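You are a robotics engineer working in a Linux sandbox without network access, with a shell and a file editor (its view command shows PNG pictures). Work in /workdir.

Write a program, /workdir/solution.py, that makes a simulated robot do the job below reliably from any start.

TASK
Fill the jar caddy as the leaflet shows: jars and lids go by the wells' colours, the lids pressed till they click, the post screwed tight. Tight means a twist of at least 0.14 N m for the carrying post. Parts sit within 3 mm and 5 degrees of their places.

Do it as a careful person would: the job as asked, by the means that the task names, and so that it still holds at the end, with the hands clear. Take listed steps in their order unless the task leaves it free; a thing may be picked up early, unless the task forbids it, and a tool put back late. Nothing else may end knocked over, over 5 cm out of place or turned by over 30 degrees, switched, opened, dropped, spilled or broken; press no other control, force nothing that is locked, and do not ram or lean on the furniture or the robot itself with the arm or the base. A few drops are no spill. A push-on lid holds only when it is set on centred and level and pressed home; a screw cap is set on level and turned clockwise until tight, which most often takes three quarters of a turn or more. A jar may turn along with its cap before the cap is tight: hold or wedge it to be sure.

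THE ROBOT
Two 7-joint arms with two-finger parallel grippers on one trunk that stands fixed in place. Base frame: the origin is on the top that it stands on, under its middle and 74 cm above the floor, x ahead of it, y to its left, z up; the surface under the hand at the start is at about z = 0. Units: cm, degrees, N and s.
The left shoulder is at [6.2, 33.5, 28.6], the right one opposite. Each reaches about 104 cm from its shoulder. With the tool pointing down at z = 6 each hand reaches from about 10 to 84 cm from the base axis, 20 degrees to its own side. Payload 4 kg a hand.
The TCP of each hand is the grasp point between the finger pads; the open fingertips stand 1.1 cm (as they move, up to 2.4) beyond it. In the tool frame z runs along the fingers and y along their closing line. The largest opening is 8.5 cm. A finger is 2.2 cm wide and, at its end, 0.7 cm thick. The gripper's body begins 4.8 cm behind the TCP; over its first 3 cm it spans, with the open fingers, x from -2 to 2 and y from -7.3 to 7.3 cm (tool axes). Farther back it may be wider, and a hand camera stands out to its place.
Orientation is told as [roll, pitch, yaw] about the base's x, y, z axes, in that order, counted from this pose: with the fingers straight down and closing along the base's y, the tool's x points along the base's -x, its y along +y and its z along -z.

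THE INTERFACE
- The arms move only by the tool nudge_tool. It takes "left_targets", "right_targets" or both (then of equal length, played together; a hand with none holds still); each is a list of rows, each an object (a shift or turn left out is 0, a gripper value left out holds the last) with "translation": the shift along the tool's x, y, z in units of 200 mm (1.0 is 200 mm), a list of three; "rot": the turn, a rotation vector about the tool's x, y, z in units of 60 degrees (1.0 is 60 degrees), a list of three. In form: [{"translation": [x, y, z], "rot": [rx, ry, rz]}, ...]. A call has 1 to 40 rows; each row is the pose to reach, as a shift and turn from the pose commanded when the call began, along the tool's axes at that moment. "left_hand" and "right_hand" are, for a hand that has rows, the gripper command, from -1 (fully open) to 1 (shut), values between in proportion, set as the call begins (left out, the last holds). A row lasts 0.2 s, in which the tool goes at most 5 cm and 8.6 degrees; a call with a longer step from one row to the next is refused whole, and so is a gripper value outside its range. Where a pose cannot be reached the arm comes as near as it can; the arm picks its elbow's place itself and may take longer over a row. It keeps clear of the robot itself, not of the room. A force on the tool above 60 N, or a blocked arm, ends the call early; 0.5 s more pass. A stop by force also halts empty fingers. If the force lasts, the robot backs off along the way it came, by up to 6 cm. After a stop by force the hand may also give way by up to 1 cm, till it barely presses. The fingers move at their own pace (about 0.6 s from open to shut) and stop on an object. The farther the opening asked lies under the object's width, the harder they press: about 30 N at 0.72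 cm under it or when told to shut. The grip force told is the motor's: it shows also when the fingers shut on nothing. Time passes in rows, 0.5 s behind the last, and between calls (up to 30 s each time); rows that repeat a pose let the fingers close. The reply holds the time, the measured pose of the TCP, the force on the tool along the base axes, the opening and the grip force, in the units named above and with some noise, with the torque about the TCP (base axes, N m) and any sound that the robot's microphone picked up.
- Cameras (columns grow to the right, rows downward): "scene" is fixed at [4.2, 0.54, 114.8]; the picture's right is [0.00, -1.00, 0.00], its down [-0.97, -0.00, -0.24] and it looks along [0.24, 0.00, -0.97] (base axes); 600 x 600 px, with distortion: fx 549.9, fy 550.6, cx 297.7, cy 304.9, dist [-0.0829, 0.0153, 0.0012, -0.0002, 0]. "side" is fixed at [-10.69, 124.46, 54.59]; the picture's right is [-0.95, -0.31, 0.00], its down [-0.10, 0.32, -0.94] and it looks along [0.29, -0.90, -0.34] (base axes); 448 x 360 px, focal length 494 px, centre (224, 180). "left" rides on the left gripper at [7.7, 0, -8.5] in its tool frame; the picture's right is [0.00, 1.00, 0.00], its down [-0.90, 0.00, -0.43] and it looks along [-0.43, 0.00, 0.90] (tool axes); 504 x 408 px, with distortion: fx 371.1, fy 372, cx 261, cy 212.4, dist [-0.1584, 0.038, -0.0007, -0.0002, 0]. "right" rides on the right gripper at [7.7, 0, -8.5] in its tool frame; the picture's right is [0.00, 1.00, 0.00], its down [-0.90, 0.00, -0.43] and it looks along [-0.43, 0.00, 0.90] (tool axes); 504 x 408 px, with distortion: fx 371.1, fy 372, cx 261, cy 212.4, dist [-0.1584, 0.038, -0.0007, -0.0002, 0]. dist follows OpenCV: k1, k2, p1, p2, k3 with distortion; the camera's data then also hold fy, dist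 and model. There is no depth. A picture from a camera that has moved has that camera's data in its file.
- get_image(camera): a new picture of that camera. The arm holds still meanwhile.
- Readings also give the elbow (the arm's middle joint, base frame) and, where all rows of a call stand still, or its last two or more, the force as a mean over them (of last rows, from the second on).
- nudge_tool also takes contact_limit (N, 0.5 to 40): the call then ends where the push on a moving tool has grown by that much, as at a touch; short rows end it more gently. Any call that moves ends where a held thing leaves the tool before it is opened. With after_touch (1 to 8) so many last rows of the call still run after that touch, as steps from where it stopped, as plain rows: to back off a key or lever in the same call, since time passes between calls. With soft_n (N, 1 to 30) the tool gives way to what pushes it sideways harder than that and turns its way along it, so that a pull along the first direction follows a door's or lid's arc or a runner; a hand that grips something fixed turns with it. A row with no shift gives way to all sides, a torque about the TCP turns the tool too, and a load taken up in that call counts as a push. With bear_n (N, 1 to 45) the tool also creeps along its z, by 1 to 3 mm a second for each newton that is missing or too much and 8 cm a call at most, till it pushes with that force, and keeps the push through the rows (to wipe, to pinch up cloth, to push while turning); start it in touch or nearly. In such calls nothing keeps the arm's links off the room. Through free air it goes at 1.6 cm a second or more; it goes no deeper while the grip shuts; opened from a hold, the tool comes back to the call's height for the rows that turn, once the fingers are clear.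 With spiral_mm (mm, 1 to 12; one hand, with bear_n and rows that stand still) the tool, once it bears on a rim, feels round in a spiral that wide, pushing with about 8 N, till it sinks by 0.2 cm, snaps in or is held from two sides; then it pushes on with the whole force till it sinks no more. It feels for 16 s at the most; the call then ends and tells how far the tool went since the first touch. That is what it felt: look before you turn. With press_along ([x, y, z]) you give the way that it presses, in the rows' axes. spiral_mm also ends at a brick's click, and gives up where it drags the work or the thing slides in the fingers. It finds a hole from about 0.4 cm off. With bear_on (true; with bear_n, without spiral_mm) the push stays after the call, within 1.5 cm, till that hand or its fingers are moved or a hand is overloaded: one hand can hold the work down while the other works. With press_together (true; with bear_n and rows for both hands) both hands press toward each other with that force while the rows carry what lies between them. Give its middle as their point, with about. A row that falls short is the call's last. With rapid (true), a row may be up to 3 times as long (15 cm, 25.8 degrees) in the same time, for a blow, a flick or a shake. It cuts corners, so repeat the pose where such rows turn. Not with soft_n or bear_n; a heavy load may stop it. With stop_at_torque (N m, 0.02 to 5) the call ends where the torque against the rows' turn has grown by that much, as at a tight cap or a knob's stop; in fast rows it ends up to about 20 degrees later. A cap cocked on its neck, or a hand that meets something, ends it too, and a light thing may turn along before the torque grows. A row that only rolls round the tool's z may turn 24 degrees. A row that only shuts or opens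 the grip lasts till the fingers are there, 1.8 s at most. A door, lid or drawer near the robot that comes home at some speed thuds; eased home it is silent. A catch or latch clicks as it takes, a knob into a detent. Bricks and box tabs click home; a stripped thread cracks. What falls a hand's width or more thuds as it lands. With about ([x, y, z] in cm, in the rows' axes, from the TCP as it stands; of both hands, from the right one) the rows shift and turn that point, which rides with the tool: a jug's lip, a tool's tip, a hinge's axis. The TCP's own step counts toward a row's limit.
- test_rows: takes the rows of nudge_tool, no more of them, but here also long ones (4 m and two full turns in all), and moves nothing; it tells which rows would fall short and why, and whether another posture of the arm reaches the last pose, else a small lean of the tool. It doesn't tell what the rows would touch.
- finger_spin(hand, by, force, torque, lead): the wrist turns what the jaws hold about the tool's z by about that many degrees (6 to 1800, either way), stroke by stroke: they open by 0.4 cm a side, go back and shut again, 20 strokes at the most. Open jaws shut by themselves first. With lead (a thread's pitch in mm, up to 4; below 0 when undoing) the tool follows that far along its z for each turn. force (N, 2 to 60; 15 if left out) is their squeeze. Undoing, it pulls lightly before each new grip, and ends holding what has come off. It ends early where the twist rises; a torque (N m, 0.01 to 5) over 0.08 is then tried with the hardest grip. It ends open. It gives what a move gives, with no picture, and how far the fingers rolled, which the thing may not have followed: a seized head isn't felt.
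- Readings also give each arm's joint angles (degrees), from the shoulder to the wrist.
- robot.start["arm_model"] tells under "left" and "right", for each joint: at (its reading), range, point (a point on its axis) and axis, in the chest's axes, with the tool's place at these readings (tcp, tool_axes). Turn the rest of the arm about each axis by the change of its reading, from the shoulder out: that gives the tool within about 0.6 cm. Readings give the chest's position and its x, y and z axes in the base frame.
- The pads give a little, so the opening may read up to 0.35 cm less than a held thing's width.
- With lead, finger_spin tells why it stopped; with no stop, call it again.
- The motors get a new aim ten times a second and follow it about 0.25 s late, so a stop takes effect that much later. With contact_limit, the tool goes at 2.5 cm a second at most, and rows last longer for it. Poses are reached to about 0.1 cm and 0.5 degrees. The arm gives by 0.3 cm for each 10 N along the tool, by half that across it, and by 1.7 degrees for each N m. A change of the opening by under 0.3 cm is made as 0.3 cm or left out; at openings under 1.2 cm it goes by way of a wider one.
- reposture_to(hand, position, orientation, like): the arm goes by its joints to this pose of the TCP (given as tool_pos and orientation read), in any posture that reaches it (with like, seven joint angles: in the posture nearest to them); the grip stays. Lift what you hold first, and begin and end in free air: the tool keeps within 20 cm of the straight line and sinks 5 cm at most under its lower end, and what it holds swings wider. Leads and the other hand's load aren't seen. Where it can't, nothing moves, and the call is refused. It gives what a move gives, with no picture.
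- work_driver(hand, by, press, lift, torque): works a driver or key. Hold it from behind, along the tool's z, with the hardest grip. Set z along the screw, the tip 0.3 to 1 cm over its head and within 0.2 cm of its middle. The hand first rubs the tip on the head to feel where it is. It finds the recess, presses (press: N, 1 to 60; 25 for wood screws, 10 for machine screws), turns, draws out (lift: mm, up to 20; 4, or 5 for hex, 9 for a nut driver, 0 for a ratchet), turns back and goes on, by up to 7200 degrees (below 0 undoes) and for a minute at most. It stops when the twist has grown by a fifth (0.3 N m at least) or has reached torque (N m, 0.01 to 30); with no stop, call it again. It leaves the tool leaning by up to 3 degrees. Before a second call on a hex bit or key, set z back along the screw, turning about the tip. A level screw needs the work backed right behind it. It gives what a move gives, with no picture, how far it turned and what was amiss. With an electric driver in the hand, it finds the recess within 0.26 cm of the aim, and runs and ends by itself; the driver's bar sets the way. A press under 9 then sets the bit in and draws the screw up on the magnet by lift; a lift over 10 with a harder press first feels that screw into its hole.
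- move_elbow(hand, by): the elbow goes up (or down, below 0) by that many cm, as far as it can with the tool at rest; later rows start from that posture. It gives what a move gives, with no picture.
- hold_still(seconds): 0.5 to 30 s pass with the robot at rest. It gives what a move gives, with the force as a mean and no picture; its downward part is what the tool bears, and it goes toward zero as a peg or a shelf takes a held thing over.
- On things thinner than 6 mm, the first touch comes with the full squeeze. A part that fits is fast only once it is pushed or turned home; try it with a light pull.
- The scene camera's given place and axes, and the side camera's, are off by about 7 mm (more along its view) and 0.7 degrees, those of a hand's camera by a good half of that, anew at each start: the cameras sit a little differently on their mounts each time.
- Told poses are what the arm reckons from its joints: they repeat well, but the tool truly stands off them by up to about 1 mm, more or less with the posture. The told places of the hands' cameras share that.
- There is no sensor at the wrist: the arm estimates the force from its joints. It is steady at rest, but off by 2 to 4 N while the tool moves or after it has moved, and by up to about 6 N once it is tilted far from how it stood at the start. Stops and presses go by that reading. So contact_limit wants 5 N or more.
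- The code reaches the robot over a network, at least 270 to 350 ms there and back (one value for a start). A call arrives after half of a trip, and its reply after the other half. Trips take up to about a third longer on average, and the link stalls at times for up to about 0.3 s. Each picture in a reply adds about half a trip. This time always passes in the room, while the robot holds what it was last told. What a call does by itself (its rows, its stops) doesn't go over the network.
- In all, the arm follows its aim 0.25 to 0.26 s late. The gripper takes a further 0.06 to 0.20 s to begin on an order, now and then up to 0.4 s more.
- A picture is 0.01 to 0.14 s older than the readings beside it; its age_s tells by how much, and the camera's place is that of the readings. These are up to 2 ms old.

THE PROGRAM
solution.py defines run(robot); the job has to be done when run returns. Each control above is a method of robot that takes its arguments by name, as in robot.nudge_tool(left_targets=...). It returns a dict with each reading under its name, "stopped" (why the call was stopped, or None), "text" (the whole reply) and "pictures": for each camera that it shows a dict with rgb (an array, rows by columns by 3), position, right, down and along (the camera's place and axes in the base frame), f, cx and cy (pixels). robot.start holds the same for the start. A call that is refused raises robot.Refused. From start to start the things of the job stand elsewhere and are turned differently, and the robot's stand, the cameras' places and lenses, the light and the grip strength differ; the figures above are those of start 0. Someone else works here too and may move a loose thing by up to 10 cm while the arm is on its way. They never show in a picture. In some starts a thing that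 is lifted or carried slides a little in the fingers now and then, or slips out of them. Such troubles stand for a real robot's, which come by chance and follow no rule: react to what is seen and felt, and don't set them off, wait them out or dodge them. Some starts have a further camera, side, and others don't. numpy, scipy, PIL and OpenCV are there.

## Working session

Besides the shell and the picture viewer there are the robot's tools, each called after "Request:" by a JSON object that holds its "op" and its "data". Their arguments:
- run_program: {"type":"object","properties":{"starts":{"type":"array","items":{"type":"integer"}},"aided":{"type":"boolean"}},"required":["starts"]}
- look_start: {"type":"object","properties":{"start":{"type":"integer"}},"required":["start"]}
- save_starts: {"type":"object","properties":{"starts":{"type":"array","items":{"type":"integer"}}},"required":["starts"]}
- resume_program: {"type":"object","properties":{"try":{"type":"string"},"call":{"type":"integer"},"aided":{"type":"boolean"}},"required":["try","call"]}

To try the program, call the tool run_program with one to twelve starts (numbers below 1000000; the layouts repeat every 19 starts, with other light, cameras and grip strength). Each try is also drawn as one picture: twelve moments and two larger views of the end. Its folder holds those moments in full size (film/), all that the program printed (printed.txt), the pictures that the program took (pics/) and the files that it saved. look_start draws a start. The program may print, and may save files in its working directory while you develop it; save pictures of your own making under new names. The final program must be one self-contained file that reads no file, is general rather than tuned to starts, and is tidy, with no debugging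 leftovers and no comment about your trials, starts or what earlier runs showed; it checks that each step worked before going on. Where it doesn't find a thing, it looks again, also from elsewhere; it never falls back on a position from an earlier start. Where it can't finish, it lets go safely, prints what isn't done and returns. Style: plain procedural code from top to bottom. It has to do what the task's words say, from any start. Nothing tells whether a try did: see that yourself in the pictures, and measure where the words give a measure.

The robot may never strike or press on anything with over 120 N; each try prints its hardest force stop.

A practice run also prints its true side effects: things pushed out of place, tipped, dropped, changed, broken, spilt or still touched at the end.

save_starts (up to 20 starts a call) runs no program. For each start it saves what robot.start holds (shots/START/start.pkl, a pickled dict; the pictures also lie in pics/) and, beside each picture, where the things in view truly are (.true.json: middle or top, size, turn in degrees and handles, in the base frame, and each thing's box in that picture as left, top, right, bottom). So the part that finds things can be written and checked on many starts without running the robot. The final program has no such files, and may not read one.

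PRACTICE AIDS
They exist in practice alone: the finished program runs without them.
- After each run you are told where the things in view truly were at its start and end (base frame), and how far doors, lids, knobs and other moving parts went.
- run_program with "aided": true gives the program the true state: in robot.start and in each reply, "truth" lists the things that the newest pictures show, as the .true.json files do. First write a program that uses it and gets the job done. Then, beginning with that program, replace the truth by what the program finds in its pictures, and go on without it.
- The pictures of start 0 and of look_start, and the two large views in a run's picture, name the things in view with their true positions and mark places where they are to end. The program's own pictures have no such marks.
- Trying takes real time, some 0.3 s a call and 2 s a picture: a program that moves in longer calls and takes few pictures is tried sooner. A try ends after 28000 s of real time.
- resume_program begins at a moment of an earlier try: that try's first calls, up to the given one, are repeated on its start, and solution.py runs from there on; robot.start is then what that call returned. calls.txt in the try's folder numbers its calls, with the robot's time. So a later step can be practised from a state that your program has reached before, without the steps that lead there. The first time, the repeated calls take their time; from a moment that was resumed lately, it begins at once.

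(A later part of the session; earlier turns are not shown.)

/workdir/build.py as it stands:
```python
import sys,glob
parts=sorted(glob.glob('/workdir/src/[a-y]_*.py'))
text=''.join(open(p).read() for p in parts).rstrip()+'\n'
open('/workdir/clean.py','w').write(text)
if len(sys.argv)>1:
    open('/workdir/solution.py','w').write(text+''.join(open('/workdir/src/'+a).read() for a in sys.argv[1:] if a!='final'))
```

```bash
cd /workdir; cat src/d_move.py; cat src/z_dev.py
```

```text
# ---------------------------------------------------------------- moving

def command(control, **arguments):
    """Calls one of the robot's controls, and keeps track of the readings, the sounds and what is held."""
    robot = STATE['robot']
    try:
        reply = getattr(robot, control)(**arguments)
    except robot.Refused as refusal:
        raise Trouble(f'{control} was refused: {refusal}')
    STATE['readings'].update(reply)
    STATE['heard'] += str(reply.get('heard', ''))
    held = STATE['held']
    if held:
        position, axes = tool_pose(held['hand'])
        held['part'].update(foot=position + axes @ held['grip']['foot'], axis=axes @ held['grip']['axis'])
        if opening_of(held['hand']) < held['grip']['width'] - .85:
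            STATE['held'] = None
            lose(held['part'])
            raise Trouble(f"the {held['part']['name']} slipped out")
    return reply


def lose(part):
    part.update(last=mark_of(part), foot=None, axis=None, placed=False)


def take_picture(hand):
    return prepare_picture(command('get_image', camera=hand)['pictures'][hand], hand, opening_of(hand))


def rows_through(hand, places, axes=None):
    """Rows that take the tool through the places, turning it to axes on the way to the first."""
    start, start_axes = tool_pose(hand)
    turn = np.zeros(3) if axes is None else Rotation.from_matrix(start_axes.T @ axes).as_rotvec(degrees=True)
    rows, last = [], start
    for place in places:
        count = 1 + int(max(np.linalg.norm(place - last) / 3, 0 if rows else np.linalg.norm(turn) / 6))
        shares = np.arange(1, count + 1) / count
        rows += [{'translation': ((last + share * (place - last) - start) @ start_axes / 20).tolist(),
                  'rot': (turn * (1 if rows else share) / 60).tolist()} for share in shares]
        last = place
    return rows


def move(hand, places, axes=None, **options):
    return command('nudge_tool', **{f'{hand}_targets': rows_through(hand, places, axes)}, **options)


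def set_fingers(hand, opening):
    command('nudge_tool', **{f'{hand}_targets': [{}] * 4, f'{hand}_hand': max(1 - 2 * opening / 8.5, -1)})


def feel_down(hand, position, axes, slow_from, limit):
    """Lowers the tool till it touches, slowly near position. Gives how far above position it ends, and if it touched."""
    heights = np.arange(slow_from, -.6, -.12)
    touched = move(hand, position + heights[:, None] * UP, axes, contact_limit=limit)['stopped']
    return tool_pose(hand)[0][2] - position[2], bool(touched)


def travel(hand, position, axes):
    """Takes a hand to a pose through free air, higher up if the direct way is too tight."""
    start, start_axes = tool_pose(hand)
    routes = []
    for shift in ((0, 0, 0), (0, 0, 6), (-5, 0, 10), (0, 0, 16), (-10, 0, 16), (6, 0, 12)):
        poses = [(start + shift, start_axes), (position + shift, axes)] * any(shift) + [(position, axes)]
        route = [(place, turn, joints_for(hand, place, turn)) for place, turn in poses]
        if route[-1][2] is None:
            raise Trouble('a pose is out of reach')
        route = [stop for stop in route if stop[2] is not None]
        routes.append((path_clearance(hand, [joints_of(hand)] + [stop[2] for stop in route]) - .1 * len(route), route))
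        if routes[-1][0] > 2.5:
            break
    room, route = max(routes, key=lambda route: route[0])
    if room < min(0, path_clearance(hand, [joints_of(hand)] * 2) - .8):
        raise Trouble('there is no free way')
    STATE['parked'].discard(hand)
    for place, turn, joints in route:
        angles = Rotation.from_matrix(turn @ TOOL_DOWN).as_euler('xyz', degrees=True)
        reply = command('reposture_to', hand=hand, position=place.tolist(), orientation=angles.tolist(),
                        like=(joints * JOINT_SIGNS[hand]).tolist())
        if np.linalg.norm(tool_pose(hand)[0] - place) > 1.5:
            raise Trouble(f"the {hand} arm was stopped: {reply['stopped']}")


def park(hand):
    if hand not in STATE['parked']:
        travel(hand, np.array([30., 55 * HANDS[hand], 32]), tool_axes(170 * HANDS[hand]))
        STATE['parked'].add(hand)


def take_turn(hand):
    park(other_hand(hand))


# ---------------------------------------------------------------- looking round

def view_from(hand, eye, axes):
    """A picture from a place of the camera; none if the hand can't get there."""
    if not holds(hand) and opening_of(hand) < 8:
        set_fingers(hand, 8.5)
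    held = STATE['held']
    try:
        travel(hand, eye - axes @ CAMERA_AT, axes)
    except Trouble:
        if STATE['held'] is not held:
            raise
        return []
    return [take_picture(hand)]


def look_round(point, distance, count):
    """Pictures of a point from several sides, taken with the nearer hand as far as it reaches."""
    pictures, yaws = [], []
    for hand in sorted(HANDS, key=lambda hand: abs(np.linalg.norm(SHOULDERS[hand] - point) - 45) + 99 * holds(hand)):
        way = point - SHOULDERS[hand]
        for turn in (70, 290, 180, 120, 240, 30, 330):
            yaw = np.degrees(np.arctan2(way[1], way[0])) + HANDS[hand] * turn
            axes = tool_axes(yaw, 3)
            eye = point - distance * axes @ CAMERA_ALONG + 3 * axes[:, 0]
            joints = joints_for(hand, eye - axes @ CAMERA_AT, axes)
            fresh = all(abs((yaw - used + 180) % 360 - 180) > 35 for used in yaws)
            if len(pictures) < count and fresh and joints is not None:
                take_turn(hand)
                if path_clearance(hand, [joints] * 2) > 3:
                    pictures += view_from(hand, eye, axes)
                    yaws.append(yaw)
    return pictures


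def sweep(hand, places):
    take_turn(hand)
    side = HANDS[hand]
    return [picture for (x, y, z), yaw, pitch in places
            for picture in view_from(hand, np.array([x, side * y, z], float), tool_axes(side * yaw, pitch))]


def calibration_views(hand):
    """Close pictures of the caddy from four sides, each with the caddy in another part of the field."""
    take_turn(hand)
    middle = np.array([*ROOM['caddy'][:2], CADDY_TOP - .8])
    way, pictures = middle - SHOULDERS[hand], []
    for turn, pitch, distance, aside in ((65, 12, 25, 5), (150, -5, 24, -5), (210, 15, 27, 5), (295, -5, 23, -4)):
        axes = tool_axes(np.degrees(np.arctan2(way[1], way[0])) + HANDS[hand] * turn, pitch)
        pictures += view_from(hand, middle + axes @ ([-3, aside, 0] - distance * CAMERA_ALONG), axes)
    return pictures


def survey():
    """Looks over the whole table, finds all that is on it and learns how the hands' cameras sit."""
    for hand in sorted(HANDS, key=lambda hand: -HANDS[hand] * tool_pose(hand)[0][1]):
        park(hand)
    pictures = []
    for hand in HANDS:
        pictures += sweep(hand, SURVEY)
        STATE['white'][hand] = find_white([picture for picture in pictures if picture['hand'] == hand])
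    central = [picture for picture in pictures if abs(picture['eye'][1]) < 20]
    for hand in HANDS:
        if not find_caddy(central):
            central += sweep(hand, WIDER_SURVEY)
    if 'caddy' not in ROOM:
        raise Trouble("the caddy wasn't found")
    find_furniture(pictures)
    close = calibration_views('right') + calibration_views('left')
    if fit_caddy(close + central[::2], (.8, .6, .4, .25, .15, .15), calibrate=True) < .55:
        refind_caddy()
        close = calibration_views('right') + calibration_views('left')
        fit_caddy(close, (.8, .6, .4, .25, .15, .15), calibrate=True)
    find_furniture(pictures)
    find_parts(pictures, .45)


def refind_caddy():
    """Seeks the caddy round where it was."""
    for distance in (32, 42):
        pictures = look_round(np.array([*ROOM['caddy'][:2], CADDY_TOP]), distance, 3)
        if pictures and (follow_caddy(pictures) or find_caddy(pictures) and follow_caddy(pictures, (.8, .6, .4))):
            return
    raise Trouble("the caddy wasn't found again")


def follow_caddy(pictures, reaches=(.45,)):
    """Measures the caddy's pose anew, and with it that of the parts in it. Tells whether it was where expected."""
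    before = ROOM['caddy']
    seat_placed_parts()
    found = fit_caddy(pictures, (*reaches, .3, .15, .15)) > .5
    if not found:
        ROOM['caddy'] = before
    seat_placed_parts()
    return found


def seat_placed_parts():
    for part in PARTS.values():
        if part['placed']:
            part['foot'] = seat_of(part)


def check_parts(pictures, sought=None):
    """Checks that the loose parts in view are where they were, and measures the sought one closely."""
    for part in sorted(PARTS.values(), key=lambda part: part is not sought):
        if part['foot'] is None or part['placed'] or STATE['held'] and STATE['held']['part'] is part:
            continue
        if part is not sought:
            showing = [picture for picture in pictures if share_in_view(part, picture) > .85]
            colour, outline = part_scores(part, views_of(part, showing, mark_of(part)), part['foot'][None], part['axis'][None])
            if not showing or colour[0] > .3 and outline[0] > .15:
                continue
        sure, foot, axis = track_part(part, pictures)
        if sure > .45:
            part.update(foot=foot, axis=axis)
        else:
            lose(part)


def search_missing(wanted):
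    """Seeks the parts whose place isn't known: round where they were, then all over the table, then farther out."""
    for part in PARTS.values():
        while part['foot'] is None and part['searches'] < (3 if part is wanted else 2):
            if part['searches'] == 0 and part['last'] is not None:
                pictures = look_round(part['last'] * [1, 1, 0], 38, 3)
                follow_caddy(pictures)
                check_parts(pictures)
            else:
                places = SURVEY if part['searches'] < 2 and part['last'] is not None else SURVEY + WIDER_SURVEY
                pictures = sweep('left', places) + sweep('right', places)
                check_parts(pictures)
            part['searches'] += 1
            find_parts(pictures, .55 if part['searches'] == 1 else .42)




# ================= development logging
import pickle, time, copy, traceback
np.set_printoptions(precision=2, suppress=True, linewidth=200)
DEV = dict(log=open('log.txt', 'w'), pics=[], truth={}, calls=0)
JAR = dict(zip(COLOURS, ['chilli', 'lemon zest', 'pistachio', 'caper', 'cumin', 'salt', 'pepper', 'garlic']))
def log(*a):
    print(f"{DEV['calls']} {STATE['readings'].get('time_s')}", *a, file=DEV['log'], flush=True)
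def terr(part, foot, axis):
    t = DEV['truth'].get(JAR[part['colour']] + ' jar' if part['kind'] == 'jar' else part['name'])
    if not t or foot is None: return ''
    return f"err {foot + axis * SHAPES[part['kind']]['solids'][0][1] / 2 - t['centre']} tilt {angle_between(axis, UP):.0f}/{t['tilt']}"
def wrap(name, after, before=None):
    f = globals()[name]
    def g(*a, **k):
        b = before(*a, **k) if before else None
        r = f(*a, **k); after(r, b, *a, **k); return r
    globals()[name] = g
_command = command
def command(control, **k):
    DEV['calls'] += 1
    try: r = _command(control, **k)
    except Trouble as e:
        log('!!', control, e, STATE['readings'].get('stopped')); raise
    if control == 'get_image':
        DEV['truth'] = {t['name']: t for t in r.get('truth') or []}; h = k['camera']
        DEV['pics'].append(dict(call=DEV['calls'], hand=h, raw={a: b for a, b in r['pictures'][h].items() if a != 'rgb'}, opening=opening_of(h), pose=tool_pose(h), truth=DEV['truth'],
            PARTS=copy.deepcopy(PARTS), ROOM=copy.deepcopy(ROOM), mount=copy.deepcopy(STATE['mount']), white=dict(STATE['white']), held=copy.deepcopy(STATE['held'])))
    elif r.get('heard') or (r.get('stopped') and 'contact_limit' not in k) or control == 'finger_spin' or 'bear_n' in k:
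        h = k.get('hand') or ('left' if 'left_targets' in k else 'right')
        log('  ', control, {a: b for a, b in k.items() if 'targets' not in a and a not in ('like', 'orientation', 'position')}, r.get('heard'), r.get('stopped'), r.get(h + '_tool_pos'), r.get(h + '_contact_force'), r.get(h + '_ft_torque') if control == 'finger_spin' else '', r.get('fingers rolled', ''))
    return r
_print = print
def print(*a, **k):
    if 'file' not in k: log('PRINT', *a)
    _print(*a, **k)
wrap('plan_or_make_room', lambda r, b, p: log('PLAN', r[0]['name'], r[1]['hand'], r[1]['grip']['lean'], 'final' if r[1]['final'] else f"to {r[1]['foot']} {r[1]['axis']}", 'from', r[0]['foot'], r[0]['axis'], f"room {r[1]['pick']['room']:.1f}/{r[1]['pick']['opening']} {r[1]['put']['room']:.1f}"))
wrap('track_part', lambda r, b, p, pics: log('  track', p['name'], f'{r[0]:.2f}', None if r[1] is None else r[1] - p['foot'], terr(p, r[1], r[2])))
wrap('measure_grip', lambda r, b, pic: log('  grip', f"{r:.2f}" if r else r, STATE['held']['grip']['foot'] - b['foot'], f"{angle_between(STATE['held']['grip']['axis'], b['axis']):.1f}", 'w', opening_of(pic['hand']), terr(STATE['held']['part'], STATE['held']['part']['foot'], STATE['held']['part']['axis'])), lambda pic: dict(STATE['held']['grip']))
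wrap('fit_caddy', lambda r, b, *a, **k: log('  caddy', f'{r:.2f}', ROOM['caddy'] - b, *([ROOM['caddy'], STATE['mount']] if k else [])), lambda *a, **k: ROOM['caddy'].copy())
wrap('feel_down', lambda r, b, h, *a: log('  feel', f'{r[0]:.2f}', r[1], STATE['readings'][h + '_contact_force']))
wrap('lose', lambda r, b, p: log('  LOST', p['name'], p['last']))
wrap('find_parts', lambda r, b, *a: log('  find', [(n, None if PARTS[n]['foot'] is None else PARTS[n]['foot']) for n in b if len(b) < 6 or PARTS[n]['foot'] is None]), lambda *a: [n for n, p in PARTS.items() if p['foot'] is None])
_run = run
def run(robot):
    try: _run(robot)
    except Exception:
        log(traceback.format_exc()); raise
    finally:
        log('END cpu', round(time.process_time())); pickle.dump(DEV['pics'], open('pics.pkl', 'wb'))
```

```bash
cd /workdir; cat src/e_task.py; cat rp.py sv.py u1.py lg.py ed.py
```

```text
# ---------------------------------------------------------------- the steps

def shun(hand, position, axes):
    STATE['shunned'].append((hand, position, axes))


def pick_up(part, plan):
    """Looks at a part and takes it. Tells whether it did, which it doesn't if the look calls for a new plan."""
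    hand, grip, pick = plan['hand'], plan['grip'], plan['pick']
    take_turn(hand)
    try:
        set_fingers(hand, pick['opening'])
        travel(hand, drawn_back(pick['position'], pick['axes']), pick['axes'])
    except Trouble:
        shun(hand, pick['position'], pick['axes'])
        raise
    check_parts([take_picture(hand)], part)
    if any(other['foot'] is None and other['searches'] == 0 for other in PARTS.values()) or part['foot'] is None:
        return False
    position, axes = holding_pose(grip, part['foot'], part['axis'], pick['axes'][:, 1])
    if (np.linalg.norm(position - pick['position']) > 1.5 or angle_between(axes[:, 2], pick['axes'][:, 2]) > 15
            or grip_clearance(part, grip, position, axes, pick['opening']) < min(pick['room'] - .15, .3)):
        return False
    way = [drawn_back(position, axes), position - 6.5 * axes[:, 2], position]
    if 'fall short' in command('test_rows', **{f'{hand}_targets': rows_through(hand, way, axes)})['text']:
        shun(hand, position, axes)
        raise Trouble(f"the {part['name']} can't be reached that way")
    move(hand, way[:2], axes)
    move(hand, way[2:], axes, contact_limit=7)
    if np.linalg.norm(tool_pose(hand)[0] - position) > .35:
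        shun(hand, position, axes)
        raise Trouble(f"the fingers met something on the way to the {part['name']}")
    set_fingers(hand, 0)
    if abs(opening_of(hand) - grip['width']) > .45:
        set_fingers(hand, pick['opening'])
        raise Trouble(f"the fingers didn't get hold of the {part['name']}")
    STATE['held'] = dict(hand=hand, part=part, grip=dict(grip))
    part['searches'] = 0
    return True


def measure_grip(picture):
    """Measures how the held part sits between the fingers; it may have slid along them or turned."""
    part, grip = STATE['held']['part'], STATE['held']['grip']
    position, axes = tool_pose(STATE['held']['hand'])
    views = views_of(part, [picture], mark_of(part))
    x, y, z = axes.T
    freedom = np.array([[*x, 0, 0, 0], [*z, 0, 0, 0], [0, 0, 0, *y]])
    match = judge_pose(part, views, part['foot'], part['axis'], .1 * freedom, resting=False)
    if match[0] < .7:
        guesses = np.random.default_rng(0).normal(size=(600, 3)) * [.5, .7, .2]

        def poses(rows):
            turned = Rotation.from_rotvec(rows[:, 2:] * y).apply(part['axis'])
            return mark_of(part) + rows[:, :2] @ [x, z] - SHAPES[part['kind']]['mark'] * turned, turned

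        row = climb(lambda rows: match_score(part, views, *poses(rows)), guesses, np.array([.3, .3, .1]), count=120)[0]
        slid = judge_pose(part, views, *(a[0] for a in poses(row[None])), freedom, resting=False)
        match = slid if slid[0] > match[0] + .1 else match
    if match[0] > .4:
        part.update(foot=match[1], axis=match[2])
        grip.update(foot=(match[1] - position) @ axes, axis=match[2] @ axes)
    return match[0]


def check_colour(picture):
    """Makes sure, seen from close by, that the held part isn't another one of its kind."""
    part = STATE['held']['part']
    views = views_of(part, [picture], mark_of(part))
    likeness = {other['name']: part_scores(other, views, part['foot'][None], part['axis'][None])[0, 0]
                for other in PARTS.values() if other['kind'] == part['kind'] and not other['placed']}
    best = PARTS[max(likeness, key=likeness.get)]
    if likeness[best['name']] > max(.35, 2 * likeness[part['name']]):
        for key in ('foot', 'axis', 'last'):
            best[key], part[key] = part[key], best[key]
        STATE['held']['part'] = best
        raise Trouble(f"that was the {best['name']}, not the {part['name']}")


def let_go(opening):
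    hand = STATE['held']['hand']
    STATE['held'] = None
    set_fingers(hand, opening)


def draw_back(hand):
    move(hand, [drawn_back(*tool_pose(hand))])


def carry_over(put):
    """Lifts the held part, carries it over its place and looks at it. Gives the picture."""
    hand = STATE['held']['hand']
    move(hand, [raised(tool_pose(hand)[0])])
    try:
        travel(hand, raised(put['position']), put['axes'])
    except Trouble:
        if STATE['held']:
            shun(hand, put['position'], put['axes'])
        raise
    picture = take_picture(hand)
    measure_grip(picture)
    return picture


def set_down(plan):
    """Sets the held part down in the open."""
    hand, part, grip = (STATE['held'][key] for key in ('hand', 'part', 'grip'))
    carry_over(plan['put'])
    position, axes = holding_pose(grip, plan['foot'], plan['axis'], plan['put']['axes'][:, 1])
    move(hand, [raised(position), position + 3 * UP], axes)
    if not feel_down(hand, position, axes, 1.2, 6)[1]:
        feel_down(hand, position - UP, axes, .3, 6)
    let_go(plan['put']['opening'] + .5)
    part.update(foot=np.r_[part['foot'][:2], plan['foot'][2]], axis=plan['axis'])
    draw_back(hand)


def set_in(put):
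    """Sets the held part into its well, on its jar or on the stud, and feels that it has gone in."""
    hand, part, grip = (STATE['held'][key] for key in ('hand', 'part', 'grip'))
    entry = ENTRIES[part['kind']]
    for _ in range(4):
        picture = carry_over(put)
        check_colour(picture)
        if not follow_caddy([picture]):
            refind_caddy()
            take_turn(hand)
            put = best_stance(part, hand, grip, seat_of(part), UP, PUT_SLACKS, .2)
            if not put:
                break
            continue
        position, axes = holding_pose(grip, seat_of(part), UP, put['axes'][:, 1])
        move(hand, [raised(position), position + (entry + 2) * UP], axes)
        above, touched = feel_down(hand, position, axes, entry + .4, 8)
        if .55 * entry < above < entry + .6:
            command('nudge_tool', **{f'{hand}_targets': [{}] * 3}, bear_n=10, spiral_mm=4)
            above = tool_pose(hand)[0][2] - position[2]
        if touched and above <= .55 * entry:
            return put
    raise Trouble(f"the {part['name']} didn't go in")


def press_lid(lid, hand):
    """Presses a lid that lies on its jar with the shut fingertips till it clicks."""
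    position, axes = tool_pose(hand)
    axes = frame_about(-UP, axes[:, 0])
    top = seat_of(lid) + (1.6 + finger_tip(0)) * UP
    move(hand, [position + 3 * UP, top + 1.2 * UP], axes)
    set_fingers(hand, 0)
    for depth in (0, .25, .45):
        if 'snap' not in STATE['heard']:
            feel_down(hand, top, axes, .5, 8)
            command('nudge_tool', **{f'{hand}_targets': [{}] * 8}, bear_n=45)
        if 'snap' not in STATE['heard'] and depth:
            move(hand, [tool_pose(hand)[0] - depth * UP] * 4)
        move(hand, [top + 1.2 * UP])
    move(hand, [raised(top)])
    lid['fast'] = 'snap' in STATE['heard']
    if not lid['fast']:
        lid['placed'] = False
        raise Trouble(f"the {lid['name']} didn't click")


def screw_post(post, hand):
    """Turns the post, held on the stud by its knob, till it is tight, and feels that it has gone all the way down."""
    for _ in range(4):
        reply = command('finger_spin', hand=hand, by=1800, force=20, torque=.25, lead=1.25)
        if 'torque asked' in str(reply['stopped']):
            break
    else:
        command('finger_spin', hand=hand, by=-1800, force=20, lead=-1.25)
        set_fingers(hand, 0)
        raise Trouble("the post didn't get tight")
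    let_go(6)
    post.update(foot=seat_of(post), axis=UP, placed=True, fast=True)
    axes = tool_pose(hand)[1]
    top = from_flat(ROOM['caddy'], (0, 0, CADDY_TOP + 11.15 + finger_tip(0)))[0]
    move(hand, [top + 1.5 * UP])
    set_fingers(hand, 0)
    feel_down(hand, top, axes, .9, 6)
    draw_back(hand)


def plan_or_make_room(part):
    """Gives the next move: of the part itself, or of a neighbour that is in the way."""
    for margin in (.45, .2):
        plan = plan_move(part, margin)
        if plan:
            return part, plan
    loose = [other for other in PARTS.values() if other is not part and other['foot'] is not None and not other['placed']]
    for other in sorted(loose, key=lambda other: solid_distance(part, mark_of(other)))[:3]:
        plan = solid_distance(part, mark_of(other)) < 7 and plan_move(other, .2, to_caddy=False)
        if plan:
            return other, plan
    plan = plan_move(part, -.35)
    if not plan:
        lose(part)
        raise Trouble(f"there is no way to take the {part['name']}")
    return part, plan


def advance(part):
    """Takes one step toward having a part in its place and fast."""
    search_missing(part)
    if part['foot'] is None:
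        raise Trouble(f"the {part['name']} wasn't found")
    mover, plan = plan_or_make_room(part)
    if not pick_up(mover, plan):
        return
    if not plan['final']:
        return set_down(plan)
    STATE['heard'] = ''
    put = set_in(plan['put'])
    if part['kind'] == 'post':
        return screw_post(part, plan['hand'])
    let_go(put['opening'])
    part.update(foot=seat_of(part), axis=UP, placed=True)
    if part['kind'] == 'lid':
        return press_lid(part, plan['hand'])
    draw_back(plan['hand'])
    part['fast'] = True


def put_aside():
    """Sets down what is held, standing if it can be, at the nearest free place that the hand reaches."""
    hand, part, grip = (STATE['held'][key] for key in ('hand', 'part', 'grip'))
    lying = list(unit(circle(8) + .063 * (part['kind'] == 'post') * UP))
    for foot, axis in free_places(part, [UP]) + free_places(part, lying):
        put = best_stance(part, hand, grip, foot, axis, PUT_SLACKS, 0)
        if put:
            return set_down(dict(put=put, foot=foot, axis=axis))
    position, axes = tool_pose(hand)
    move(hand, [position * [1, 1, 0] + 2 * UP], contact_limit=6)
    let_go(grip['width'] + 1.5)
    lose(part)


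def recover():
    """Brings the hands back into free air, empty, after a step that failed."""
    for _ in range(3):
        try:
            if STATE['held']:
                put_aside()
            for hand in HANDS:
                if tool_pose(hand)[0][2] < HOVER_HEIGHT - 1:
                    draw_back(hand)
            return
        except Trouble as trouble:
            print(trouble)


def finish(part):
    """Works on a part till it is fast in its place, or till too much has gone wrong."""
    troubles = 0
    STATE['shunned'] = []
    for _ in range(30):
        if part['fast'] or troubles > 7:
            return
        try:
            advance(part)
        except Trouble as trouble:
            print(trouble)
            troubles += 1
            recover()


def run(robot):
    STATE.update(robot=robot, readings=dict(robot.start), heard='', held=None, parked=set(), shunned=[],
                 mount={hand: np.zeros(6) for hand in HANDS}, white={})
    ROOM.clear()
    list_parts()
    try:
        survey()
        for part in PARTS.values():
            if part['kind'] != 'lid' or PARTS[f"{part['colour']} jar"]['fast']:
                finish(part)
        for hand in HANDS:
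            park(hand)
    except Trouble as trouble:
        print(trouble)
        recover()
    undone = [name for name, part in PARTS.items() if not part['fast']]
    print('Not done: ' + ', '.join(undone) if undone else 'The caddy is filled.')
import os
os.environ['OMP_NUM_THREADS']='1'; os.environ['OPENBLAS_NUM_THREADS']='1'
import pickle, copy, glob, numpy as np, cv2, time, sys
from PIL import Image
import clean as C
from mont import montage
np.set_printoptions(precision=2,suppress=True,linewidth=200)
JAR=dict(zip(C.COLOURS,['chilli','lemon zest','pistachio','caper','cumin','salt','pepper','garlic']))
def tname(p): return JAR[p['colour']]+' jar' if p['kind']=='jar' else p['name']
_c={}
def pics(run):
    if run not in _c: _c[run]={p['call']:p for p in pickle.load(open(f'runs/{run}/pics.pkl','rb'))}
    return _c[run]
def picture(run,call):
    d=pics(run)[call]
    files=sorted((f for f in glob.glob(f'runs/{run}/pics/*.png') if '/000_' not in f),key=lambda f:int(f.split('/')[-1].split('_')[0]))
    rgb=np.array(Image.open(files[list(pics(run)).index(call)]).convert('RGB'))
    return C.prepare_picture(dict(d['raw'],rgb=rgb),d['hand'],d['opening'])
def state(run,call):
    d=pics(run)[call]
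    P,held=copy.deepcopy((d['PARTS'],d['held']))
    C.PARTS.clear(); C.PARTS.update(P); C.ROOM.clear(); C.ROOM.update(copy.deepcopy(d['ROOM']))
    if held: held['part']=C.PARTS[held['part']['name']]
    h=d['hand']; p,a=d['pose']
    C.STATE.update(mount=copy.deepcopy(d['mount']),white=d['white'],held=held,shunned=[],parked=set(),
        readings={h+'_tool_pos':p,h+'_orientation':C.Rotation.from_matrix(a@C.TOOL_DOWN).as_euler('xyz',degrees=True),h+'_grip_width':d['opening']})
    return picture(run,call),d
def terr(d,part,foot,axis):
    t=d['truth'].get(tname(part))
    if not t or foot is None: return None
    return foot+axis*C.SHAPES[part['kind']]['solids'][0][1]/2-t['centre']
def overlay(pic,items,s=1,at=None,half=100):
    im=cv2.resize(np.uint8(pic['rgb'][:,:,::-1]),None,fx=s,fy=s,interpolation=cv2.INTER_CUBIC)
    cols=[(255,255,0),(255,0,255),(0,255,0),(0,0,255)]
    for k,it in enumerate(items):
        X=C.part_outline(*it,C.camera_pose(pic)[0])[0] if isinstance(it,tuple) else it
        for u in C.project(pic,X):
            if abs(u).max()<2000: cv2.circle(im,tuple(np.int32(((u+.5)*s-.5)*16)),8 if s<2 else 20,cols[k%4],-1,cv2.LINE_AA,4)
    if at is not None:
        u=np.clip(C.project(pic,at),half,[504-half,408-half]).astype(int); im=im[(u[1]-half)*s:(u[1]+half)*s,(u[0]-half)*s:(u[0]+half)*s]
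    return im
# survey data sets with truth-consistent poses: old exploratory runs and the newer full runs
from rp import *
import t1, dl
def load(key):
    if isinstance(key,int):
        L,P=t1.setup(key); room,mount=pickle.load(open('room.pkl','rb'))[key]; C.ROOM.update(room); C.STATE['mount']=mount
        C.PARTS.update(pickle.load(open('world.pkl','rb'))[key][0]); C.STATE['held']=None
        return [p for p in P if p['tag']=='s'],{t['name']:t for p in L for t in p['truth']}
    calls=list(pics(key)); first=[c for c in calls if pics(key)[c]['PARTS']['red lid']['foot'] is not None][0]
    state(key,first); P=[picture(key,c) for c in calls[:16]]
    return P,{n:t for c in calls[:24] for n,t in pics(key)[c]['truth'].items()}
KEYS=dl.STARTS+['014_start0','014_start33']+[f'015_start{k}' for k in range(1,7)]
from rp import *
run=sys.argv[1]; a,b=int(sys.argv[2]),int(sys.argv[3]); ims=[]
for c in pics(run):
    if a<=c<=b:
        pic,d=state(run,c); im=overlay(pic,[(p,p['foot'],p['axis']) for p in C.PARTS.values() if p['foot'] is not None and not p['placed']] if len(sys.argv)>6 else []); cv2.putText(im,f"{c} {pic['eye'].round()}",(3,16),0,.6,(0,255,255),2); ims.append(im)
montage(ims,'v/a.png',int(sys.argv[4]),float(sys.argv[5]))
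import sys,re
# show the unusual lines of a log with a little context
for run in sys.argv[1:]:
    L=open(f'/workdir/runs/{run}/log.txt').read().split('\n'); keep=set()
    for i,l in enumerate(L):
        odd=any(w in l for w in ('PRINT','LOST','!!','spiral','Traceback','thud','finger_spin')) or ('find' in l and '[]' not in l)
        m=re.search(r'(track \w+( jar| lid)?|grip|caddy) ([\d.-]+)',l)
        if m and float(m.group(3))<.55: odd=True
        m=re.search(r'err \[([^\]]*)\]',l)
        if m and max(abs(float(v)) for v in m.group(1).split())>.25: odd=True
        m=re.search(r'feel ([\d.-]+)',l)
        if m and abs(float(m.group(1)))>.3: odd=True
        if odd: keep|={i}; keep|={max([j for j in range(i+1) if 'PLAN' in L[j]] or [0])}
    print('=====',run); last=None
    for i in sorted(keep):
        t=re.sub(r'\s+',' ',L[i]).replace('[ ','[').replace(' ]',']').replace('the commanded pose is now the measured one','')
        print(t[:200])
def sub(f,a,b):
    f='/workdir/src/'+f; s=open(f).read(); assert s.count(a)==1,(f,a,s.count(a)); open(f,'w').write(s.replace(a,b))
def fn(f,name,new):
    """replace a top-level function"""
    import re
    f='/workdir/src/'+f; s=open(f).read(); i=s.index(f'\ndef {name}(')+1
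    m=re.search(r'\n\n\n(?=\S)',s[i:]); j=i+m.start() if m else len(s.rstrip())
    new=new.strip('\n')
    open(f,'w').write(s[:i]+new+s[j:] if new else s[:i]+s[j:].lstrip('\n'))
```

```bash
cd /workdir; export OMP_NUM_THREADS=1 OPENBLAS_NUM_THREADS=1; python build.py; python u1.py 015_start4 1 40 4 0.6; ls runs | tail -30; cat dl.py t1.py t8.py t9.py
```

```text
010_start0
011_start19
011_start29
012_start20
012_start21
012_start22
012_start23
012_start24
012_start25
012_start26
012_start27
012_start28
012_start30
013_start31
013_start32
013_start33
013_start34
013_start35
013_start36
013_start37
013_start38
013_start48
014_start0
014_start33
015_start1
015_start2
015_start3
015_start4
015_start5
015_start6
import pickle, numpy as np, cv2
np.set_printoptions(precision=3,suppress=True,linewidth=200)
def load(run,name):
    d=pickle.load(open(f'runs/{run}/{name}.pkl','rb')); c=list(d['pictures'])[0]; P=d['pictures'][c]; P['cam']=c; P['r']=d
    return P
def bgr(P): return np.ascontiguousarray(P['rgb'][:,:,::-1])
from scipy.spatial.transform import Rotation as Rot
from scipy.optimize import least_squares
from scipy.ndimage import map_coordinates
def camRp(P,fix=None):
    R=np.array([P['right'],P['down'],P['along']]).T; p=np.array(P['position'],float)
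    u,s,vt=np.linalg.svd(R); R=u@vt
    if fix is not None:
        p=p+R@fix[:3]; R=R@Rot.from_rotvec(fix[3:6],degrees=True).as_matrix()
    return R,p
def proj(P,X,fix=None):
    R,p=camRp(P,fix); c=(np.asarray(X,float)-p)@R
    x=c[...,0]/c[...,2]; y=c[...,1]/c[...,2]
    k1,k2,p1,p2,k3=P.get('dist',np.zeros(5)); r2=x*x+y*y; g=1+k1*r2+k2*r2*r2+k3*r2**3
    xd=x*g+2*p1*x*y+p2*(r2+2*x*x); yd=y*g+p1*(r2+2*y*y)+2*p2*x*y
    return np.stack([P['f']*xd+P['cx'],P.get('fy',P['f'])*yd+P['cy']],-1)
def ortho(P,o,ex,ey,w,h,s,fix=None):
    a,b=np.meshgrid(np.arange(-w/2*s,w/2*s)/s,np.arange(-h/2*s,h/2*s)/s)
    X=np.array(o)+a[...,None]*np.array(ex)+b[...,None]*np.array(ey)
    uv=proj(P,X,fix).astype(np.float32)
    return cv2.remap(bgr(P),uv[...,0],uv[...,1],cv2.INTER_CUBIC)
def grid(im,w,h,s,step=1):
    for x in np.arange(-int(w/2),int(w/2)+1,step):
        c=int((x+w/2)*s); cv2.line(im,(c,0),(c,8),(255,255,0),1); cv2.putText(im,str(x),(c-5,20),0,0.35,(255,255,0),1)
        for y in np.arange(-int(h/2),int(h/2)+1,step): cv2.circle(im,(c,int((y+h/2)*s)),1,(255,255,0),-1)
    for y in np.arange(-int(h/2),int(h/2)+1,step):
        c=int((y+h/2)*s); cv2.putText(im,str(y),(2,c+4),0,0.35,(255,255,0),1)
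    return im
import glob
def survey(s):
    return pickle.load(open(glob.glob(f'runs/01[23]_start{s}/log.pkl')[0],'rb'))
STARTS=[38,20,21,22,23,24,25,26,27,28,48,30,31,32,33,34,35,36,37]
def calsurvey(s):
    q=pickle.load(open('cal1.pkl','rb'))[s]; L=survey(s)
    for P in L:
        if P['cam']!='scene':
            R,p=camRp(P,q[5:11] if P['cam']=='left' else q[11:17]); P['position']=p; P['right'],P['down'],P['along']=R.T
    return L,q
import time,sys,importlib
from dl import *
import clean as C
def setup(st):
    L=survey(st); C.ROOM.clear(); C.PARTS.clear()
    C.STATE.update(mount={h:np.zeros(6) for h in C.HANDS},white={})
    P=[dict(C.prepare_picture(p,p['cam'],8.5),tag=p['tag']) for p in L[:24]]
    for h in C.HANDS: C.STATE['white'][h]=np.float32(C.find_white([p for p in P if p['hand']==h and p['tag']=='s']))
    return L,P
if __name__=='__main__':
  OUT={}
  for st in STARTS:
    L,P=setup(st); T={t['name']:t for p in L for t in p['truth']}; c=T['jar caddy']; q=pickle.load(open('cal1.pkl','rb'))[st]
    t=time.time(); S=[p for p in P if p['tag']=='s']
    ok=C.find_caddy([P[i] for i in (3,5,7,15,17,19)]); e0=C.ROOM['caddy']-q[:3]; t1=time.time()
    a=C.fit_caddy([p for p in P if p['tag']=='c']+[P[i] for i in (3,7,15,19)],(.8,.6,.4,.25,.15,.15),True); t2=time.time()
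    s=C.find_furniture(S); t3=time.time()
    print(st,ok,e0.round(1),(C.ROOM['caddy']-q[:3]).round(2),''.join(w[0] for w in C.ROOM['wells']),round(a,2),abs(np.r_[C.STATE['mount']['left'],C.STATE['mount']['right']]-q[5:]).max().round(2),np.array(C.ROOM['mats']).round(1).ravel(),C.ROOM['leaflet'].round(1),np.diff([t,t1,t2,t3]).round(1))
    OUT[st]=(dict(C.ROOM),dict(C.STATE['mount']))
  pickle.dump(OUT,open('room.pkl','wb'))
from t2 import *
def one(st):
    L,P=setup(st); room,mount=pickle.load(open('room.pkl','rb'))[st]; C.ROOM.update(room); C.STATE['mount']=mount; C.list_parts()
    C.find_parts([p for p in P if p['tag']=='s'],.45); T={t['name']:t for p in L for t in p['truth']}; out=f'{st} '
    for n,p in C.PARTS.items():
        if p['foot'] is None: out+=f"[{n} MISSING] "; continue
        tl=C.angle_between(p['axis'],C.UP); tr=T.get(tname(p)); e=None; bad=False
        if tr: e=p['foot']+p['axis']*C.SHAPES[p['kind']]['solids'][0][1]/2-tr['centre']; bad=abs(e).max()>.25 or abs(tl-tr['tilt'])>4; e=e.round(1)
        if bad or (tl>.1 and abs(tl-90)>.1): out+=f"[{n} {e if bad else ''} {tl:.0f}/{tr and tr['tilt']}] "
    return st,out,dict(C.PARTS),dict(C.ROOM)
if __name__=='__main__':
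    from multiprocessing import Pool
    W={}
    for st,o,p,r in Pool(2).imap(one,STARTS): print(o); W[st]=(p,r)
    pickle.dump(W,open('world.pkl','wb'))
from t2 import *
def setarm(h,p,R):
    C.STATE['readings'].update({h+'_joint angles':C.joints_for(h,p,R)*C.JOINT_SIGNS[h],h+'_grip_width':8.5})
def one(st):
    parts,room=pickle.load(open('world.pkl','rb'))[st]; C.PARTS.clear(); C.PARTS.update(parts); C.ROOM.update(room)
    C.STATE.update(readings={},shunned=[],held=None); out=f'{st} '; t=time.time()
    for h,s in C.HANDS.items(): setarm(h,np.array([30.,55*s,32]),C.tool_axes(170*s))
    for p in C.PARTS.values():
        for k in range(4):
            try: m,pl=C.plan_or_make_room(p)
            except C.Trouble as e: out+=f'[[{e}]] '; break
            odd=not pl['final'] or m is not p or min(pl['pick']['room'],pl['put']['room'])<.6 or (pl['hand']=='left')!=(p['kind']=='jar') or p['kind']=='post' or pl['pick']['opening']<pl['grip']['width']+2
            if odd: out+=f"[{m['name']} {pl['hand'][0]}{pl['grip']['lean']} {'F' if pl['final'] else 'U' if pl['axis'][2]>.9 else 'L'} {pl['pick']['room']:.1f}/{pl['pick']['opening']} {pl['put']['room']:.1f}] "
            m.update(foot=pl['foot'],axis=pl['axis'],placed=pl['final'])
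            if p['placed']: break
        else: out+='[[LOOP]] '
    return out+f'{time.time()-t:.0f}s'
if __name__=='__main__':
    from multiprocessing import Pool
    for o in Pool(2).imap(one,[int(a) for a in sys.argv[1:]] or STARTS): print(o)
```

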